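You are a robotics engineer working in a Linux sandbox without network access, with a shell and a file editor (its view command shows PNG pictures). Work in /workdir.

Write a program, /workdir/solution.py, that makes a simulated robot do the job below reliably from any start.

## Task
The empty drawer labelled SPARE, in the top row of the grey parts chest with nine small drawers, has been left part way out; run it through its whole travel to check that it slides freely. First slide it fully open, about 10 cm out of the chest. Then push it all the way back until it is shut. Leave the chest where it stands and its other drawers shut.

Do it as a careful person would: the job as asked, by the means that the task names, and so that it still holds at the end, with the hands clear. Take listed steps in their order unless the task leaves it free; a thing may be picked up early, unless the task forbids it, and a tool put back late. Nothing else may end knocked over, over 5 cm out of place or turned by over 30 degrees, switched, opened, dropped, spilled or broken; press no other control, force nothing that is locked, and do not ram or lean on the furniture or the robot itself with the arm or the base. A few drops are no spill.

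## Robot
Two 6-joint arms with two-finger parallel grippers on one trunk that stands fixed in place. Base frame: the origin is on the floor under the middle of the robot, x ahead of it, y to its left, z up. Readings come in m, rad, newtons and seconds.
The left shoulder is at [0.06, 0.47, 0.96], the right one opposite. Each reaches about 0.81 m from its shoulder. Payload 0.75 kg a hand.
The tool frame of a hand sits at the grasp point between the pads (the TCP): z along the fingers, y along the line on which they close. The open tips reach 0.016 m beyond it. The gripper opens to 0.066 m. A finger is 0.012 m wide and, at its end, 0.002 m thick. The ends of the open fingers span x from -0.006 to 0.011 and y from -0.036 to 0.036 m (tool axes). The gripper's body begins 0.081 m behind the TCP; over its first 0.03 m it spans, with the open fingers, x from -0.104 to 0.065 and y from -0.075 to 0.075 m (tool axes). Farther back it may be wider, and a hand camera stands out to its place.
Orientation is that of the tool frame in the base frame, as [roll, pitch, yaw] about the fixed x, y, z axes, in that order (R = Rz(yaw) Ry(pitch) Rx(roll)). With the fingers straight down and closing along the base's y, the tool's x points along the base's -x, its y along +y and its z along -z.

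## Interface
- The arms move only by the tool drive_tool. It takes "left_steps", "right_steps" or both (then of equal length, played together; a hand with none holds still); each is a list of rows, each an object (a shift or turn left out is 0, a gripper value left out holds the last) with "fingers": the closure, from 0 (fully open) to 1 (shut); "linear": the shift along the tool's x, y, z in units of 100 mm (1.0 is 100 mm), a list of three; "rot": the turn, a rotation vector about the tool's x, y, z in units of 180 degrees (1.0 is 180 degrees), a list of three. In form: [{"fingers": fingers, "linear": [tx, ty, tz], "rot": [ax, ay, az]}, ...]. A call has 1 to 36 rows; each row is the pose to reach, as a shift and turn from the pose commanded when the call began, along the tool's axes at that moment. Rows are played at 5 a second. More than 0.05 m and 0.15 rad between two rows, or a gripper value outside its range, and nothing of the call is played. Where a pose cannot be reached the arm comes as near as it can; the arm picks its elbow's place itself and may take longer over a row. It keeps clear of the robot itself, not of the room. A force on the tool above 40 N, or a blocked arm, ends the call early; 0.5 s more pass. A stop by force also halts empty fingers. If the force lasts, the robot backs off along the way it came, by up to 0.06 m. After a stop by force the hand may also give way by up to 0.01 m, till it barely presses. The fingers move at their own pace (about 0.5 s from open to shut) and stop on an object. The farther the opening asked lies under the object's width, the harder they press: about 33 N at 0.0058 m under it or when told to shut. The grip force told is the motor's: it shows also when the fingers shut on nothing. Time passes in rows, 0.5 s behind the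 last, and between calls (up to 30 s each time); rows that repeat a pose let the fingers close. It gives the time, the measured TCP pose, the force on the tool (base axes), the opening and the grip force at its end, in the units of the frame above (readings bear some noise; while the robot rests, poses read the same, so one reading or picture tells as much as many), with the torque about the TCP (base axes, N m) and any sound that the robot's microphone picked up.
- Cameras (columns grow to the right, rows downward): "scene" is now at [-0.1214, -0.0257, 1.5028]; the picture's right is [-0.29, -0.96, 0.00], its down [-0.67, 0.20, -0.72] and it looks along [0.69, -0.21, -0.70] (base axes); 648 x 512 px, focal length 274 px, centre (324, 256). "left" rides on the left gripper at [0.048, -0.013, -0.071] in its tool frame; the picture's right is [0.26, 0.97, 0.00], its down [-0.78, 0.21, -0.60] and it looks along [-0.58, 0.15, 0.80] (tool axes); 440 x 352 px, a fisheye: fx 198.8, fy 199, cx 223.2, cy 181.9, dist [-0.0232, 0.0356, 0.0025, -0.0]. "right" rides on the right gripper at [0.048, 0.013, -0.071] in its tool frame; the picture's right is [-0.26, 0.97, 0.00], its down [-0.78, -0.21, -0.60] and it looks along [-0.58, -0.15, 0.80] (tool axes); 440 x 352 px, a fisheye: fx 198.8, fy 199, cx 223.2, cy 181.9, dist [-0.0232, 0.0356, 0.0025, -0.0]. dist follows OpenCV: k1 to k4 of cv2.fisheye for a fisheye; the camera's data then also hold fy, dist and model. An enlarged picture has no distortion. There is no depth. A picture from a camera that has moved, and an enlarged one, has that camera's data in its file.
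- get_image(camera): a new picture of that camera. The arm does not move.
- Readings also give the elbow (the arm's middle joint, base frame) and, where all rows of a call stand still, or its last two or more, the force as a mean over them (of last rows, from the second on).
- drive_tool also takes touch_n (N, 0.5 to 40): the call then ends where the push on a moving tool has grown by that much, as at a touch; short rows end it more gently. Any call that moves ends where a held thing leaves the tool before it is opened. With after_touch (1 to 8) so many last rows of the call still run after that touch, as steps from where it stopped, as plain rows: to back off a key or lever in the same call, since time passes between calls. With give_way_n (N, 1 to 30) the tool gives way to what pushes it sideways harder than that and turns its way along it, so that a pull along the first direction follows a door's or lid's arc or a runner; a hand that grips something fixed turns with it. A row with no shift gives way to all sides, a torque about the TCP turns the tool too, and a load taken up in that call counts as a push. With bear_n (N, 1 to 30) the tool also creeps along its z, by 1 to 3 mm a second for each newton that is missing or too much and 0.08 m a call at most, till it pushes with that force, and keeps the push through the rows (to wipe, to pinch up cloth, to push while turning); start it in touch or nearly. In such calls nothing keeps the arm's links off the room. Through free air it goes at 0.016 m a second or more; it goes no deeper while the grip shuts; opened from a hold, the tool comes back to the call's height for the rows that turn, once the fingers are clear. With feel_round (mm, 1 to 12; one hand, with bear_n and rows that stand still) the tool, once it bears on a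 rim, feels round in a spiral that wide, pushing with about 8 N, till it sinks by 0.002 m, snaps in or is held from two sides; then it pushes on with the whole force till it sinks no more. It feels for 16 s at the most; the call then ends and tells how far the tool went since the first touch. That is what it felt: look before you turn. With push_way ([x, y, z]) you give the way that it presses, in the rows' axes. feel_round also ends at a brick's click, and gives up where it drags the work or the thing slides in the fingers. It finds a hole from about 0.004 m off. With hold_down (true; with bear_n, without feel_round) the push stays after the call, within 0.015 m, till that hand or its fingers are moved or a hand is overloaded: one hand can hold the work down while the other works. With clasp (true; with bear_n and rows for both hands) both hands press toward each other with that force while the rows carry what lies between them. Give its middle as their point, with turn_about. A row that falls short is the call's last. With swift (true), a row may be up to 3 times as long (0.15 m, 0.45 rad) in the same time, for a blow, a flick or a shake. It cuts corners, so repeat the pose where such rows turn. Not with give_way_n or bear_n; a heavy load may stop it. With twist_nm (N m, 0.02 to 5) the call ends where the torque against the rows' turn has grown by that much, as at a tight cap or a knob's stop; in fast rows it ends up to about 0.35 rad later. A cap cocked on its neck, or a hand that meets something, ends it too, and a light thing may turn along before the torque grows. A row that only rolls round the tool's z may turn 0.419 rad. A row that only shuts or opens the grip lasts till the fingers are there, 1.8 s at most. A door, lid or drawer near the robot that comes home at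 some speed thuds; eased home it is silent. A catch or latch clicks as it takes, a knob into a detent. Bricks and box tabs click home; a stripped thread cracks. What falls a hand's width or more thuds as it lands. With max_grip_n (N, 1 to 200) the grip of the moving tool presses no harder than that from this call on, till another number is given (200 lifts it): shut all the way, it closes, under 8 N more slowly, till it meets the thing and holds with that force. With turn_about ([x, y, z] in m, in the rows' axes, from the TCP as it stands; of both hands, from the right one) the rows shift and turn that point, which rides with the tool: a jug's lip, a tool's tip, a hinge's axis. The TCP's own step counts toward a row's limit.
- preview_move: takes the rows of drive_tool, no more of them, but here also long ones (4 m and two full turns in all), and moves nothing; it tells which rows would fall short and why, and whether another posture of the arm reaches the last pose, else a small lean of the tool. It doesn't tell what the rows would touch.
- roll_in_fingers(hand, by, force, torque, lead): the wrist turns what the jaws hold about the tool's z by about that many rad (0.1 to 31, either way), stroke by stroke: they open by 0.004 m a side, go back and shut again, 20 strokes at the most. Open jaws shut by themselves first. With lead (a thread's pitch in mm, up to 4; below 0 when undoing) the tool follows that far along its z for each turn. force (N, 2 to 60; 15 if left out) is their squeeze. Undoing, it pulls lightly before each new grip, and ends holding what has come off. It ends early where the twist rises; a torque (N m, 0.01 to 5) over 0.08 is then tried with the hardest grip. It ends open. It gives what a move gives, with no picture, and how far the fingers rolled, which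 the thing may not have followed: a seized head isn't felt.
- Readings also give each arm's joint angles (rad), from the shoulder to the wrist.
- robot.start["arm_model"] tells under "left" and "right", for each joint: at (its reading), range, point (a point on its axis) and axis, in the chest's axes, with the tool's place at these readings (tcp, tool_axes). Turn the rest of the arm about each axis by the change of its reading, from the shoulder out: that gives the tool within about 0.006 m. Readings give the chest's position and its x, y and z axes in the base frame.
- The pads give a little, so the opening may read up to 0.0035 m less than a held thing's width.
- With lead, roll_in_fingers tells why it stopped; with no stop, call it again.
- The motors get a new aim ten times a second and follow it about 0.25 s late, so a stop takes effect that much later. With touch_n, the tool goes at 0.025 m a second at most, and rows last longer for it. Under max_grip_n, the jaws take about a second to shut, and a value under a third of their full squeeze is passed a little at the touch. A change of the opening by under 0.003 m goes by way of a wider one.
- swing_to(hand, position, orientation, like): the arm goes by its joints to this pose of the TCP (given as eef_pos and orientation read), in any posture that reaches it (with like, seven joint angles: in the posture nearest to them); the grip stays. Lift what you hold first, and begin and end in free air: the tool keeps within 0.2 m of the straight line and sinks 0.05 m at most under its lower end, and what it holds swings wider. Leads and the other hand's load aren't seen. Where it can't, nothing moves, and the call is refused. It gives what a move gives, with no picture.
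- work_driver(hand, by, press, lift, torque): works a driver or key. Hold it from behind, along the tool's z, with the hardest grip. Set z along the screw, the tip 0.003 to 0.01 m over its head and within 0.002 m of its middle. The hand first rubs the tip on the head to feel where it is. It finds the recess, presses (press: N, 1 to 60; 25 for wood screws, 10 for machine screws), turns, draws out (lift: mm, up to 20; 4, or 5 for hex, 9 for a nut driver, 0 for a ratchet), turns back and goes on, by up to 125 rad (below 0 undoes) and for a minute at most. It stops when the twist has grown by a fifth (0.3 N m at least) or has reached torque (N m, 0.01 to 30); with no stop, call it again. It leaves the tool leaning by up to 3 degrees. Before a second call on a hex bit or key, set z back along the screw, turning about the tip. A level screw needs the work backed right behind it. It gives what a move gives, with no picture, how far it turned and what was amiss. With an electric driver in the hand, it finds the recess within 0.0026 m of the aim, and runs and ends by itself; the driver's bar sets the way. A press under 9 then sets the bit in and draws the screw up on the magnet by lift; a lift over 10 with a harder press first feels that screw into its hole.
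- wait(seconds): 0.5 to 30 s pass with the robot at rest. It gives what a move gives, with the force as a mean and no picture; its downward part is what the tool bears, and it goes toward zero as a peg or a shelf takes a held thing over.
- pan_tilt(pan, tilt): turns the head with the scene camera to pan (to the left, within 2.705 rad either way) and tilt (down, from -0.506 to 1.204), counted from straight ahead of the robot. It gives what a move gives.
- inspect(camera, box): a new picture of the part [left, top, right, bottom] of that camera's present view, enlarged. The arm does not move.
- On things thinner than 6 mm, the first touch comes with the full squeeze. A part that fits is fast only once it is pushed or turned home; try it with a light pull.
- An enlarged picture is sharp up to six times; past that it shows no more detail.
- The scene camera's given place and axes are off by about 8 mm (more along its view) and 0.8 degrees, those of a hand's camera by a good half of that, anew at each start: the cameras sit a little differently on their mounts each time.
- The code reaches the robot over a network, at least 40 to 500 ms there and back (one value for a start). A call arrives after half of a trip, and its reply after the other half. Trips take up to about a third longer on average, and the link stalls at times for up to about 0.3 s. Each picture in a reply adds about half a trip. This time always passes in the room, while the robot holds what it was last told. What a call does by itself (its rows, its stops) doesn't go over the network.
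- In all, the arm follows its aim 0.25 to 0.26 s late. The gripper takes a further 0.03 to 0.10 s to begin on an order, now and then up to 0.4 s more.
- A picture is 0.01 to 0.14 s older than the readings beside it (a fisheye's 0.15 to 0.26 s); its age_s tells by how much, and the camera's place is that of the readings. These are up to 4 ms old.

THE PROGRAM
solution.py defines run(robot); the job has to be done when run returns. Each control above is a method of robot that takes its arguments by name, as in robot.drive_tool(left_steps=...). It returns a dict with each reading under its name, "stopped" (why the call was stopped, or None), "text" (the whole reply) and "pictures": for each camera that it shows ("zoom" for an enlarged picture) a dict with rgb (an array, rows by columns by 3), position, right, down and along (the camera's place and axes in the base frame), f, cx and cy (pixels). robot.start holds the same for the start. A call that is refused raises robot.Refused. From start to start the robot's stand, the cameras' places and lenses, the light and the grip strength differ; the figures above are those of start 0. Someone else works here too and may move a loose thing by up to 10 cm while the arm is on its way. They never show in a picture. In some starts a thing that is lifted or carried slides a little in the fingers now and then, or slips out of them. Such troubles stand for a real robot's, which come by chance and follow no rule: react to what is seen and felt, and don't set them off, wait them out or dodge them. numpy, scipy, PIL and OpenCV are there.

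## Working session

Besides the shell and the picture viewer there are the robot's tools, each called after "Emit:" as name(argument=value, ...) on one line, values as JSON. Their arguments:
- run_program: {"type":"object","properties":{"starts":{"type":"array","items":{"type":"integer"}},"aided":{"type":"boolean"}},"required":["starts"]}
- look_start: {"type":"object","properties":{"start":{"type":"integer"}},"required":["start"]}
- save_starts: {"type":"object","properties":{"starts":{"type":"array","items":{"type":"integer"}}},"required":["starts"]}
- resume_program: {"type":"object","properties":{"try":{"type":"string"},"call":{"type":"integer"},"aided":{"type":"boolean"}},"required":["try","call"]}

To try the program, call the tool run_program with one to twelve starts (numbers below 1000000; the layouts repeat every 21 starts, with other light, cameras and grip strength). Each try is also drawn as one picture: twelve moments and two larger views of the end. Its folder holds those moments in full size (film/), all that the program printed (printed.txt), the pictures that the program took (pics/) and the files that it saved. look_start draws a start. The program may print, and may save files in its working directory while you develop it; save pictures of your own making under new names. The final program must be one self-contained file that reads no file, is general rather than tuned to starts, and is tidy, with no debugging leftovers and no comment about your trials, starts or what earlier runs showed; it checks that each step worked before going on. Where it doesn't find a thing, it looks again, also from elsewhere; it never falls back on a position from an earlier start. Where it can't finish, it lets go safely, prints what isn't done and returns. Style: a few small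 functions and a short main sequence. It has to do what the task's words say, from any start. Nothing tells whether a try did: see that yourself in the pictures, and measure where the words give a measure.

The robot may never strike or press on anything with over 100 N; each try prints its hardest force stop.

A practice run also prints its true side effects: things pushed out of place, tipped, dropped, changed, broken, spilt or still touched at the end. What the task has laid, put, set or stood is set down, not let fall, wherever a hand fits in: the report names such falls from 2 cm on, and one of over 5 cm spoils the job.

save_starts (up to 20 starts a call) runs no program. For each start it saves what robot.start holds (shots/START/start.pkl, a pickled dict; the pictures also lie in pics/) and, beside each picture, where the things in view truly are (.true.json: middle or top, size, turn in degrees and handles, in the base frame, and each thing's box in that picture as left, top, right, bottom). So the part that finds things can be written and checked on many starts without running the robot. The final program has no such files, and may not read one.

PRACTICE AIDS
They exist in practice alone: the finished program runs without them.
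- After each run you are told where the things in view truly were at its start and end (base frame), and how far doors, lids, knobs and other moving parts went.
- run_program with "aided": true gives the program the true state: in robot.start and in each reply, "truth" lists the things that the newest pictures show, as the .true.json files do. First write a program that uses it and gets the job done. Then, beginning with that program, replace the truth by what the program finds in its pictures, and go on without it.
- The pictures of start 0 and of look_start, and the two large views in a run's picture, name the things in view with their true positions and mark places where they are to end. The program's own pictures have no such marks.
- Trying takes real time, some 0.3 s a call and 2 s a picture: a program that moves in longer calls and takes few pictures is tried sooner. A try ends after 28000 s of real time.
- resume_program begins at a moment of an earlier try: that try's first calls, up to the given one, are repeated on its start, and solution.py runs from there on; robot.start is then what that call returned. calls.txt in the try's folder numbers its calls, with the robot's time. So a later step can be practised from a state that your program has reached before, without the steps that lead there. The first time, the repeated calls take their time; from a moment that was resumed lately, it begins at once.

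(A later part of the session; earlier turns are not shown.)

View /workdir/dev/o.png

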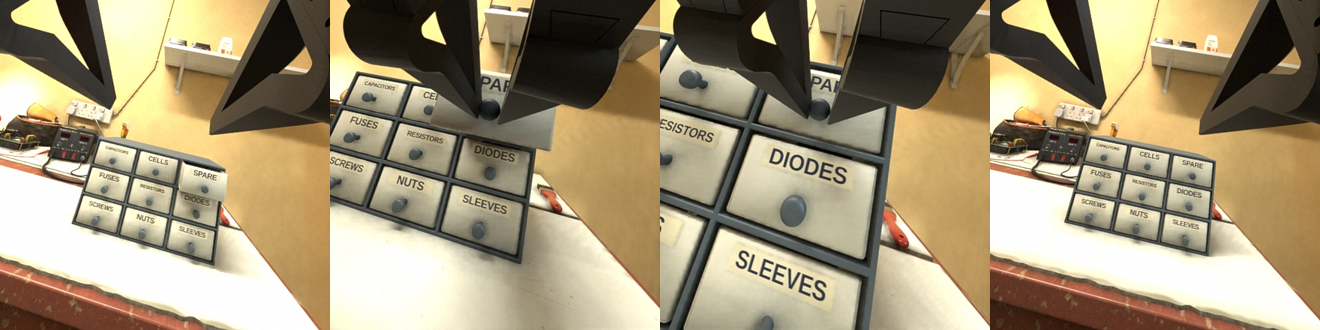

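```bash
cd /workdir && cmp solution.py dev/sol_v3.py && echo same && cat solution.py
```

```text
same
"""Slide the part-open drawer of a nine-drawer parts chest out to its stop, then shut it.

The arm's readings are some millimetres and degrees off, so the hand is steered by its own
camera: the outlines of the fingers and of the drawer fronts are fitted to its pictures.
"""
from functools import partial
from itertools import product

import cv2
import numpy as np
from scipy import ndimage
from scipy.optimize import least_squares
from scipy.spatial.transform import Rotation

# The chest's shape (m). Its frame: origin at the foot of the middle knob, x into the chest,
# y to the left, z up. A cell is (column, row), each -1, 0 or 1.
CELLS = list(product((-1, 0, 1), repeat=2))
COLUMN, ROW = 0.095, 0.056
HALF_WIDTH, TOP, BOTTOM = 0.0424, 0.0312, -0.0164
FRONT = np.array([[0, HALF_WIDTH, TOP], [0, HALF_WIDTH, BOTTOM], [0, -HALF_WIDTH, BOTTOM], [0, -HALF_WIDTH, TOP]])
KNOB_RADIUS, KNOB_LENGTH = 0.0071, 0.0117
TRAVEL = 0.10                            # how far out the drawer is at the least when fully open
SHUT = 0.002                             # how far out it is at the most when shut

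PINCH = np.array([0.0025, 0.0, 0.0095])  # where the knob's head sits between the pads (tool frame)
PITCH = np.radians(20)                   # how far the fingers point down
OPEN = 0.06                              # least width of open fingers
WRIST = 0.21                             # from the wrist to the TCP
REACH = 0.57                             # from shoulder to wrist, with the elbow still well bent
ZOOM_BOX = [95, 20, 350, 240]            # the fingertips and what lies ahead of and below them
GRAIN = 0.004                            # size of a pixel in the search for the chest's front
IN, OUT = 1, -1
# Where the left hand waits (x, y, z) and looks from (x, y, z, yaw); mirrored for the right hand.
PARK = (0.25, 0.35, 1.12)
LOOKOUTS = [(0.27, 0.10, 1.01, 0.0), (0.25, 0.03, 1.04, 0.0), (0.25, 0.18, 1.03, 0.2),
            (0.24, 0.0, 1.02, -0.3), (0.20, 0.12, 1.08, 0.0)]


class Setback(Exception):
    """A step didn't work out."""


# ---------------------------------------------------------------- shapes

def grid(*axes):
    return np.array(list(product(*axes)), float)


def placed(points, pose):
    """The points turned and shifted by a pose (shift, rotation vector)."""
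    return points @ Rotation.from_rotvec(pose[3:]).as_matrix().T + pose[:3]


def relative(point, pose):
    """A point in the frame that has this pose."""
    return Rotation.from_rotvec(pose[3:]).inv().apply(point - pose[:3])


def outline(corners, samples):
    """Edge samples (point, point just ahead) along a line that has the light side on its left."""
    share = (np.arange(samples)[:, None, None] + 0.5) / samples + np.array([[0], [0.01]])
    return np.concatenate([a + (b - a) * share for a, b in zip(corners, corners[1:])])


def front_at(cell, out=0.0):
    return np.array([-out, cell[0] * COLUMN, cell[1] * ROW])


def knob_at(cell, out=0.0):
    return front_at(cell, out + KNOB_LENGTH)


def knob_edges(eye, cell, out=0.0):
    """The outline of a knob's head as seen from the eye, less the side where its stem shows."""
    sight = knob_at(cell, out) - eye
    side = np.cross(sight, [1, 0, 1e-6])
    stem = np.cross(side, sight)
    angle = np.linspace(0.7, 2 * np.pi - 0.7, 15)[:, None]
    rim = np.cos(angle) * stem / np.linalg.norm(stem) + np.sin(angle) * side / np.linalg.norm(side)
    return outline(knob_at(cell, out) + KNOB_RADIUS * rim, 1)


def drawer_edges(eye, cell, out=0.0):
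    front = outline(FRONT[[0, 1, 2, 3, 0]] + front_at(cell, out), 7)
    return np.concatenate([front, knob_edges(eye, cell, out)])


def chest_edges(eye, cells):
    return np.concatenate([drawer_edges(eye, cell) for cell in cells])


def finger_corners(side, width, length):
    """The outline of a finger's end as the hand's camera sees it (tool frame)."""
    tip = np.array([[-0.002, 0, 0.016], [0.008, 0, 0.016], [0.008, 0.0026, 0.016]])
    inner = tip[0] + length * np.array([-0.38, 0.11, -1])
    outer = tip[2] + length * np.array([0.19, 0.47, -1])
    return ((np.array([inner, *tip, outer]) + [0, width / 2, 0]) * [1, side, 1])[::side]


def pointing(yaw=0.0):
    """The tool's turn with the fingers ahead and a little down, closing sideways."""
    return Rotation.from_euler("xyz", [np.pi, np.pi / 2 - PITCH, np.pi + yaw])


# ---------------------------------------------------------------- seeing

class View:
    """An undistorted picture from a hand's camera. Its points are given in the tool frame."""

    def __init__(self, picture, position, turn):
        self.grey = cv2.GaussianBlur(picture["rgb"].mean(axis=2).astype(np.float32), (0, 0), 0.7)
        self.eye = turn.inv().apply(picture["position"] - position)
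        self.axes = turn.inv().apply([picture["right"], picture["down"], picture["along"]])
        self.f, self.centre = picture["f"], np.array([picture["cx"], picture["cy"]]) - 0.5

    def pixels(self, points):
        seen = (points - self.eye) @ self.axes.T
        return self.f * seen[..., :2] / np.maximum(seen[..., 2:], 0.005) + self.centre

    def sample(self, pixels):
        return ndimage.map_coordinates(self.grey, [pixels[..., 1], pixels[..., 0]], order=1, cval=np.nan)

    def hide(self, corners):
        """Blank the part of the picture that a body with these corners covers."""
        mask = np.zeros(self.grey.shape, np.uint8)
        cv2.fillConvexPoly(mask, cv2.convexHull(self.pixels(corners).round().astype(np.int32)), 1)
        self.grey[ndimage.binary_dilation(mask, iterations=3)] = np.nan

    def across(self, edges):
        """The pixel of each edge sample and the way from its light to its dark side."""
        pixels = self.pixels(edges)
        way = pixels[..., 1, :] - pixels[..., 0, :]
        way /= np.linalg.norm(way, axis=-1, keepdims=True) + 1e-12
        return pixels[..., 0, :], way[..., ::-1] * [-1, 1]

    def contrast(self, edges, span, black=0.0):
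        """How much darker the picture gets across each edge sample (NaN where it isn't seen)."""
        at, way = self.across(edges)
        light, dark = (np.maximum(self.sample(at + side * span * way), black) for side in (-1, 1))
        return np.clip((light - dark) / (light + 20), -0.2, 0.35)

    def ranking(self, candidates, span=2.0, black=0.0):
        """The indices of these sets of edges, the best match first. Shades under black count as one."""
        return np.argsort(-np.nansum(self.contrast(np.asarray(candidates), span, black), axis=-1))

    def snap(self, edges, reach):
        """The picture's edge near each sample: its pixel, the way across, and whether there is one."""
        at, way = self.across(edges)
        steps = np.arange(-reach - 1.5, reach + 1.6, 0.5)
        profile = self.sample(at[:, None] + steps[:, None] * way[:, None])
        drop = np.nan_to_num(profile[:, :-4] - profile[:, 4:])
        steps, each = steps[3:-3], np.arange(len(at))
        peaks = (drop[:, 1:-1] >= drop[:, :-2]) & (drop[:, 1:-1] > drop[:, 2:])
        k = np.argmax(peaks * drop[:, 1:-1] * (1 - 0.5 * (steps / reach) ** 2), axis=1)
        before, peak, after = drop[each, k], drop[each, k + 1], drop[each, k + 2]
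        shift = steps[k] + 0.25 * (before - after) / np.minimum(before - 2 * peak + after, -1e-6)
        found = peaks[each, k] & (peak > 0.07 * (profile[each, k + 1] + 20))
        return at + shift[:, None] * way, way, found

    def fit(self, model, guess, spread, reaches):
        """The parameters near a guess that lay the model's edges on the picture's."""
        def misses(change, at, way, found, scale):
            miss = np.sum((self.pixels(model(guess + change * spread)[:, 0]) - at) * way, axis=1)[found]
            return np.r_[np.sign(miss) * scale * np.sqrt(np.log1p((miss / scale) ** 2)), change]

        change = np.zeros(len(guess))
        for reach in reaches:
            marks = self.snap(model(guess + change * spread), reach)
            change = least_squares(misses, change, method="lm", args=(*marks, reach / 4)).x
        return guess + change * spread

    def support(self, edges):
        """The share of the visible edge samples that lie on an edge of the picture, and their number."""
        at, _, found = self.snap(edges, 2)
        visible = ~np.isnan(self.contrast(edges, 3.5))
        close = np.linalg.norm(at - self.pixels(edges[:, 0]), axis=1) < 1.3
        return (found & close & visible).sum() / max(visible.sum(), 1), visible.sum()


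def camera_offset(view, width):
    """How far the camera sits from its given place, judged by the outline of the open fingers."""
    edges = np.concatenate([outline([a, b], int(np.linalg.norm(b - a) / 0.0012))
                            for corners in (finger_corners(side, width, 0.035) for side in (-1, 1))
                            for a, b in zip(corners, corners[1:])])
    across = np.arange(-0.012, 0.0121, 0.001)
    shifts = grid(across, across, np.arange(-0.024, 0.025, 0.003)) @ view.axes
    ranking = view.ranking(edges[::2] + shifts[:, None, None], 2.5, black=np.median(view.grey) / 2)
    poses = [view.fit(partial(placed, edges), np.r_[shift, 0, 0, 0], 0.005, (5, 3, 2, 2))
             for shift in shifts[ranking[:8]]]
    pose = max(poses, key=lambda pose: view.support(placed(edges, pose)))
    if view.support(placed(edges, pose))[0] < 0.6:
        raise Setback("the fingers don't show clearly")
    return PINCH - placed(PINCH, pose)


def fine_detail(image):
    return cv2.GaussianBlur(image, (0, 0), 0.8) - cv2.GaussianBlur(image, (0, 0), 3.0)


def front_pattern():
    """The chest's front as light drawers in a dark frame, and the place of its first pixel."""
    y, z = np.meshgrid(np.arange(-0.144, 0.145, GRAIN), np.arange(-0.08, 0.093, GRAIN))
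    dy, dz = (y + COLUMN / 2) % COLUMN - COLUMN / 2, (z - BOTTOM) % ROW + BOTTOM
    light = (np.abs(dy) < HALF_WIDTH) & (dz < TOP) & (np.hypot(dy, dz) > KNOB_RADIUS)
    return fine_detail(light.astype(np.float32)), np.array([0, y[0, 0], z[0, 0]])


def match_front(view, turn, distance):
    """The best match of the front's pattern on a plane of this turn and distance: score and pose."""
    pattern, first = front_pattern()
    y, z = np.meshgrid(np.arange(-1.3 * distance, 1.3 * distance, GRAIN),
                       np.arange(-1.2 * distance, 0.6 * distance, GRAIN))
    plane = np.dstack([np.full_like(y, distance), y, z]) @ turn.as_matrix().T + view.eye
    flat = cv2.remap(view.grey, view.pixels(plane).astype(np.float32), None, cv2.INTER_LINEAR,
                     borderMode=cv2.BORDER_REPLICATE)
    detail = np.clip(fine_detail(np.log(flat + 20)), -0.15, 0.15)
    _, score, _, (column, row) = cv2.minMaxLoc(cv2.matchTemplate(detail, pattern, cv2.TM_CCORR))
    return score, np.r_[plane[row, column] - turn.apply(first), turn.as_rotvec()]


def chest_support(view, pose, cells):
    return view.support(placed(chest_edges(relative(view.eye, pose), cells), pose))


def fit_chest(view, guesses, cells, reaches):
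    """The best supported pose of the chest among the fits that begin at these guesses."""
    poses = [view.fit(partial(placed, chest_edges(relative(view.eye, guess), cells)), guess,
                      np.repeat([0.02, 0.1], 3), reaches) for guess in guesses]
    return max(poses, key=lambda pose: np.prod(chest_support(view, pose, cells)))


def find_chest(view, tool_turn):
    """The chest's pose in the tool frame, searched for in the whole picture."""
    turns = tool_turn.inv() * Rotation.from_euler("xyz", grid((-4, 0, 4), [0], range(-30, 31, 10)), degrees=True)
    matches = [match_front(view, turn, distance) for turn in turns for distance in np.geomspace(0.17, 0.6, 22)]
    guesses = [guess for _, guess in sorted(matches, key=lambda match: -match[0])[:5]]
    pose = fit_chest(view, guesses, CELLS, (8, 6, 4, 3, 2, 2))
    supports = [chest_support(view, pose, [cell]) for cell in CELLS]
    if sum(share > 0.5 and count > 25 for share, count in supports) < 7:
        raise Setback("the chest isn't in view")
    return pose


def likely_poses(view, guess, cells):
    """The few shifts of a guess at the chest's pose that match the picture best."""
    across = np.arange(-0.02, 0.021, 0.002)
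    shifts = Rotation.from_rotvec(guess[3:]).apply(grid(np.arange(-0.016, 0.017, 0.004), across, across))
    edges = placed(chest_edges(relative(view.eye, guess), cells)[::3], guess)
    return [guess + np.r_[shifts[i], 0, 0, 0] for i in view.ranking(edges + shifts[:, None, None], 3.0)[:4]]


def track_chest(view, guess, cell, out):
    """The chest's pose in the tool frame, near a guess, from the drawers other than the open one."""
    shut, reaches = [other for other in CELLS if other != cell], (7, 5, 3, 2, 2)
    view.hide(placed(np.r_[FRONT + front_at(cell), FRONT + front_at(cell, out)], guess))
    pose = fit_chest(view, [guess], shut, reaches)
    if chest_support(view, pose, shut)[0] < 0.8:
        pose = fit_chest(view, [pose] + likely_poses(view, guess, shut), shut, reaches)
    share, count = chest_support(view, pose, shut)
    if share < 0.65 or count < 50:
        raise Setback("the chest isn't where it was")
    return pose


def drawer_out(view, pose, cell):
    """How far a drawer stands out of the chest; NaN if its knob isn't seen."""
    eye, outs = relative(view.eye, pose), np.arange(0, 1.15 * TRAVEL, 0.001)
    guess = outs[view.ranking([placed(drawer_edges(eye, cell, out), pose) for out in outs])[:1]]
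    out = view.fit(lambda out: placed(knob_edges(eye, cell, out[0]), pose), guess, 0.01, (3, 2))[0]
    return out if view.support(placed(knob_edges(eye, cell, out), pose))[0] > 0.55 else np.nan


# ---------------------------------------------------------------- the hand and the drawer

class Hand:
    """One arm: its latest readings, the pose last commanded (its aim) and its camera."""

    def __init__(self, robot, name):
        self.robot, self.name, self.side = robot, name, 1 if name == "left" else -1
        self.shoulder = np.add(robot.start["chest position"], robot.start["arm_model"][name]["point"][1])
        self.read(robot.start)
        self.aim, self.aim_turn = self.position, self.turn
        self.offset = None  # of the camera on its mount
        self.lag = {}       # aim less position after a free move IN or OUT: the joints' sag and friction

    def read(self, reply):
        self.position = np.array(reply[f"{self.name}_eef_pos"])
        self.turn = Rotation.from_euler("xyz", reply[f"{self.name}_orientation"])
        self.width = reply[f"{self.name}_width"]

    def drive(self, rows, **options):
        """Play the rows; gives why they were stopped, if they were."""
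        reply = self.robot.drive_tool(**{f"{self.name}_steps": rows}, **options)
        self.read(reply)
        return reply["stopped"]

    def move(self, aim, turn=None, step=0.012):
        """Go straight to a new aim, by at most this step a row, and come to rest."""
        start, way = self.position, aim - self.aim
        shift = self.aim_turn.inv().apply(way)
        spin = np.zeros(3) if turn is None else (self.aim_turn.inv() * turn).as_rotvec()
        count = min(34, 1 + int(max(np.linalg.norm(way) / step, np.linalg.norm(spin) / 0.1)))
        stopped = self.drive([{"linear": (10 * share * shift).tolist(), "rot": (share * spin / np.pi).tolist()}
                              for share in np.minimum(np.arange(1, count + 2) / count, 1)])
        got = np.clip((self.position - start) @ way / (way @ way + 1e-9), 0, 1) if stopped else 1.0
        self.aim, self.aim_turn = self.aim + got * way, self.aim_turn * Rotation.from_rotvec(got * spin)
        if stopped:
            raise Setback(f"the arm was stopped ({stopped})")

    def close(self):
        self.drive([{"fingers": 1.0}] * 3, max_grip_n=15)

    def open(self):
        if self.width < OPEN:
            self.drive([{"fingers": 0.0}] * 3)
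        if self.width < OPEN:
            raise Setback("the fingers didn't open")

    def park(self):
        self.open()
        self.move(np.multiply(PARK, [1, self.side, 1]), step=0.025)

    def view(self):
        picture = self.robot.inspect(camera=self.name, box=ZOOM_BOX)["pictures"]["zoom"]
        view = View(picture, self.position, self.turn)
        if self.offset is None:
            self.offset = camera_offset(view, self.width)
        view.eye += self.offset
        return view


class Drawer:
    """A drawer as a hand sees it: how far it is out, and where the pinch point is in the chest's frame."""

    def __init__(self, hand, pose, cell, out):
        self.hand, self.cell, self.out = hand, cell, out
        self.note(pose)

    def note(self, pose):
        self.pinch = relative(PINCH, pose)
        self.seen_from = self.hand.position + self.hand.turn.apply(PINCH)
        self.turn = self.hand.turn * Rotation.from_rotvec(pose[3:])
        self.level = Rotation.from_euler("z", self.turn.as_euler("xyz")[2])  # the chest stands upright

    def miss(self, gap=0.0):
        """The way from the pinch point to the place this far before the knob (chest's axes)."""
        return knob_at(self.cell, self.out + gap) - self.pinch

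    def look(self, held=False):
        """Take a picture and find the chest again. A held drawer has come along with the hand."""
        hand, before = self.hand, self.pinch
        moved = self.level.inv().apply(hand.position + hand.turn.apply(PINCH) - self.seen_from)
        turn = hand.turn.inv() * self.turn
        view = hand.view()
        for side in (-1, 1):
            view.hide(finger_corners(side, hand.width, 0.07))
        whole = view.grey.copy()
        guess = np.r_[PINCH - turn.apply(before + moved), turn.as_rotvec()]
        pose = track_chest(view, guess, self.cell, self.out - held * moved[0])
        self.note(pose)
        view.grey = whole
        if held:
            self.out -= self.pinch[0] - before[0]
        elif abs(drawer_out(view, pose, self.cell) - self.out) > 0.012:
            raise Setback("the drawer isn't where it was")


# ---------------------------------------------------------------- the steps

def survey(hand, cell=None):
    """Find the chest and, in its top row, the drawer that stands out (or that of the given cell); else None."""
    hand.open()
    for x, y, z, yaw in LOOKOUTS:
        hand.move(np.array([x, hand.side * y, z]), pointing(hand.side * yaw), step=0.025)
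        try:
            view = hand.view()
            pose = find_chest(view, hand.turn)
        except Setback as setback:
            print(f"Looking from elsewhere: {setback}.")
            continue
        for top in [cell] if cell else [(column, 1) for column in (-1, 0, 1)]:
            out = drawer_out(view, pose, top)
            if out > (-0.01 if cell else 0.01):
                return Drawer(hand, pose, top, out)
    return None


def suits_better(other, drawer):
    """Whether the shut drawer is a stretch for the hand that saw it, and nearer to the other."""
    wrist = drawer.seen_from + drawer.level.apply(drawer.miss(-drawer.out) - pointing().apply([0, 0, WRIST]))
    stretch, other_stretch = (np.linalg.norm(wrist - hand.shoulder) for hand in (drawer.hand, other))
    return stretch > max(REACH, other_stretch + 0.02)


def steer(drawer, gap, square=False):
    """Bring the open hand onto the drawer's line, this far before the knob, and look."""
    hand, miss = drawer.hand, drawer.miss(gap)
    way = IN if miss[0] > 0 else OUT
    turn = drawer.turn * pointing() * hand.turn.inv() * hand.aim_turn if square else None
    hand.move(hand.position + drawer.level.apply(miss) + hand.lag.get(way, hand.aim - hand.position), turn)
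    hand.lag[way] = hand.aim - hand.position
    drawer.look()


def take_knob(drawer):
    """Line up with the knob and grip it. Backing off once on the way shows the arm's lag in both directions."""
    hand = drawer.hand
    hand.lag = {}
    steer(drawer, 0.11, square=True)
    steer(drawer, 0.06, square=True)
    steer(drawer, 0.02)
    for _ in range(3):
        for gap in (0.05, 0.07, 0.035, 0.015, 0.0):
            steer(drawer, gap)
        if np.all(np.abs(drawer.miss()) < [0.0025, 0.002, 0.003]):
            break
    else:
        raise Setback("the fingers didn't line up with the knob")
    hand.close()
    check_hold(drawer)


def check_hold(drawer):
    """Make sure that the knob is in the fingers, and see how far out the drawer is."""
    if not 1.2 * KNOB_RADIUS < drawer.hand.width < 2.5 * KNOB_RADIUS:
        raise Setback("the knob isn't in the fingers")
    drawer.look(held=True)


def slide(drawer, way):
    """Slide the held drawer IN or OUT to its stop. The chest is light, so the stop is felt for in short steps."""
    hand, near_stop = drawer.hand, 0.005 if way == IN else TRAVEL
    shortfalls = []  # of the drawer behind the hand's aim, step by step
    for count in range(40):
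        before, axis = drawer.out, drawer.level.apply([way, 0, 0])
        step = np.clip(way * (before - near_stop) - 0.005, 0.002, 0.015)
        aim = hand.position + hand.lag[way]  # no sideways load, wherever the runners have led the hand
        if count:
            aim += axis * (axis @ (hand.aim - aim))
        hand.move(aim + step * axis, step=0.006)
        check_hold(drawer)
        short = step - way * (before - drawer.out)
        shortfalls.append(short if step < 0.005 or (count and short > step / 2) else 0.0)
        if way * (drawer.out - near_stop) < 0 and sum(shortfalls[-2:]) > 0.0027:
            hand.move(hand.aim - sum(shortfalls[-2:]) * axis)
            return
        if sum(shortfalls[-5:]) > 0.008:
            break
    raise Setback(f"the drawer sticks {drawer.out * 1000:.0f} mm out")


def let_go(drawer):
    """Open the fingers and back straight away from the drawer."""
    hand = drawer.hand
    hand.open()
    back = drawer.level.apply([-0.05, 0, 0.01])
    hand.move(hand.position + back + hand.lag.get(OUT, hand.aim - hand.position))


def run(robot):
    hand, other = Hand(robot, "left"), Hand(robot, "right")
    cell, opened = None, False
    for _ in range(7):
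        try:
            other.park()
            drawer = survey(hand, cell)
            change_hands = drawer is None or (cell is None and suits_better(other, drawer))
            cell = drawer.cell if drawer else cell
            if change_hands:
                hand, other = other, hand
                continue
            if opened and drawer.out < SHUT:
                print("Done: the drawer was slid fully open and is shut again.")
                return
            try:
                take_knob(drawer)
                if not opened:
                    slide(drawer, OUT)
                    opened = True
                    print(f"The drawer is at its stop, {drawer.out * 1000:.0f} mm out.")
                slide(drawer, IN)
            finally:
                let_go(drawer)
        except (Setback, robot.Refused) as setback:
            print(f"Setback: {setback}.")
    print("Not done: the drawer " + ("isn't seen to be shut." if opened else "wasn't slid fully open and shut."))
```

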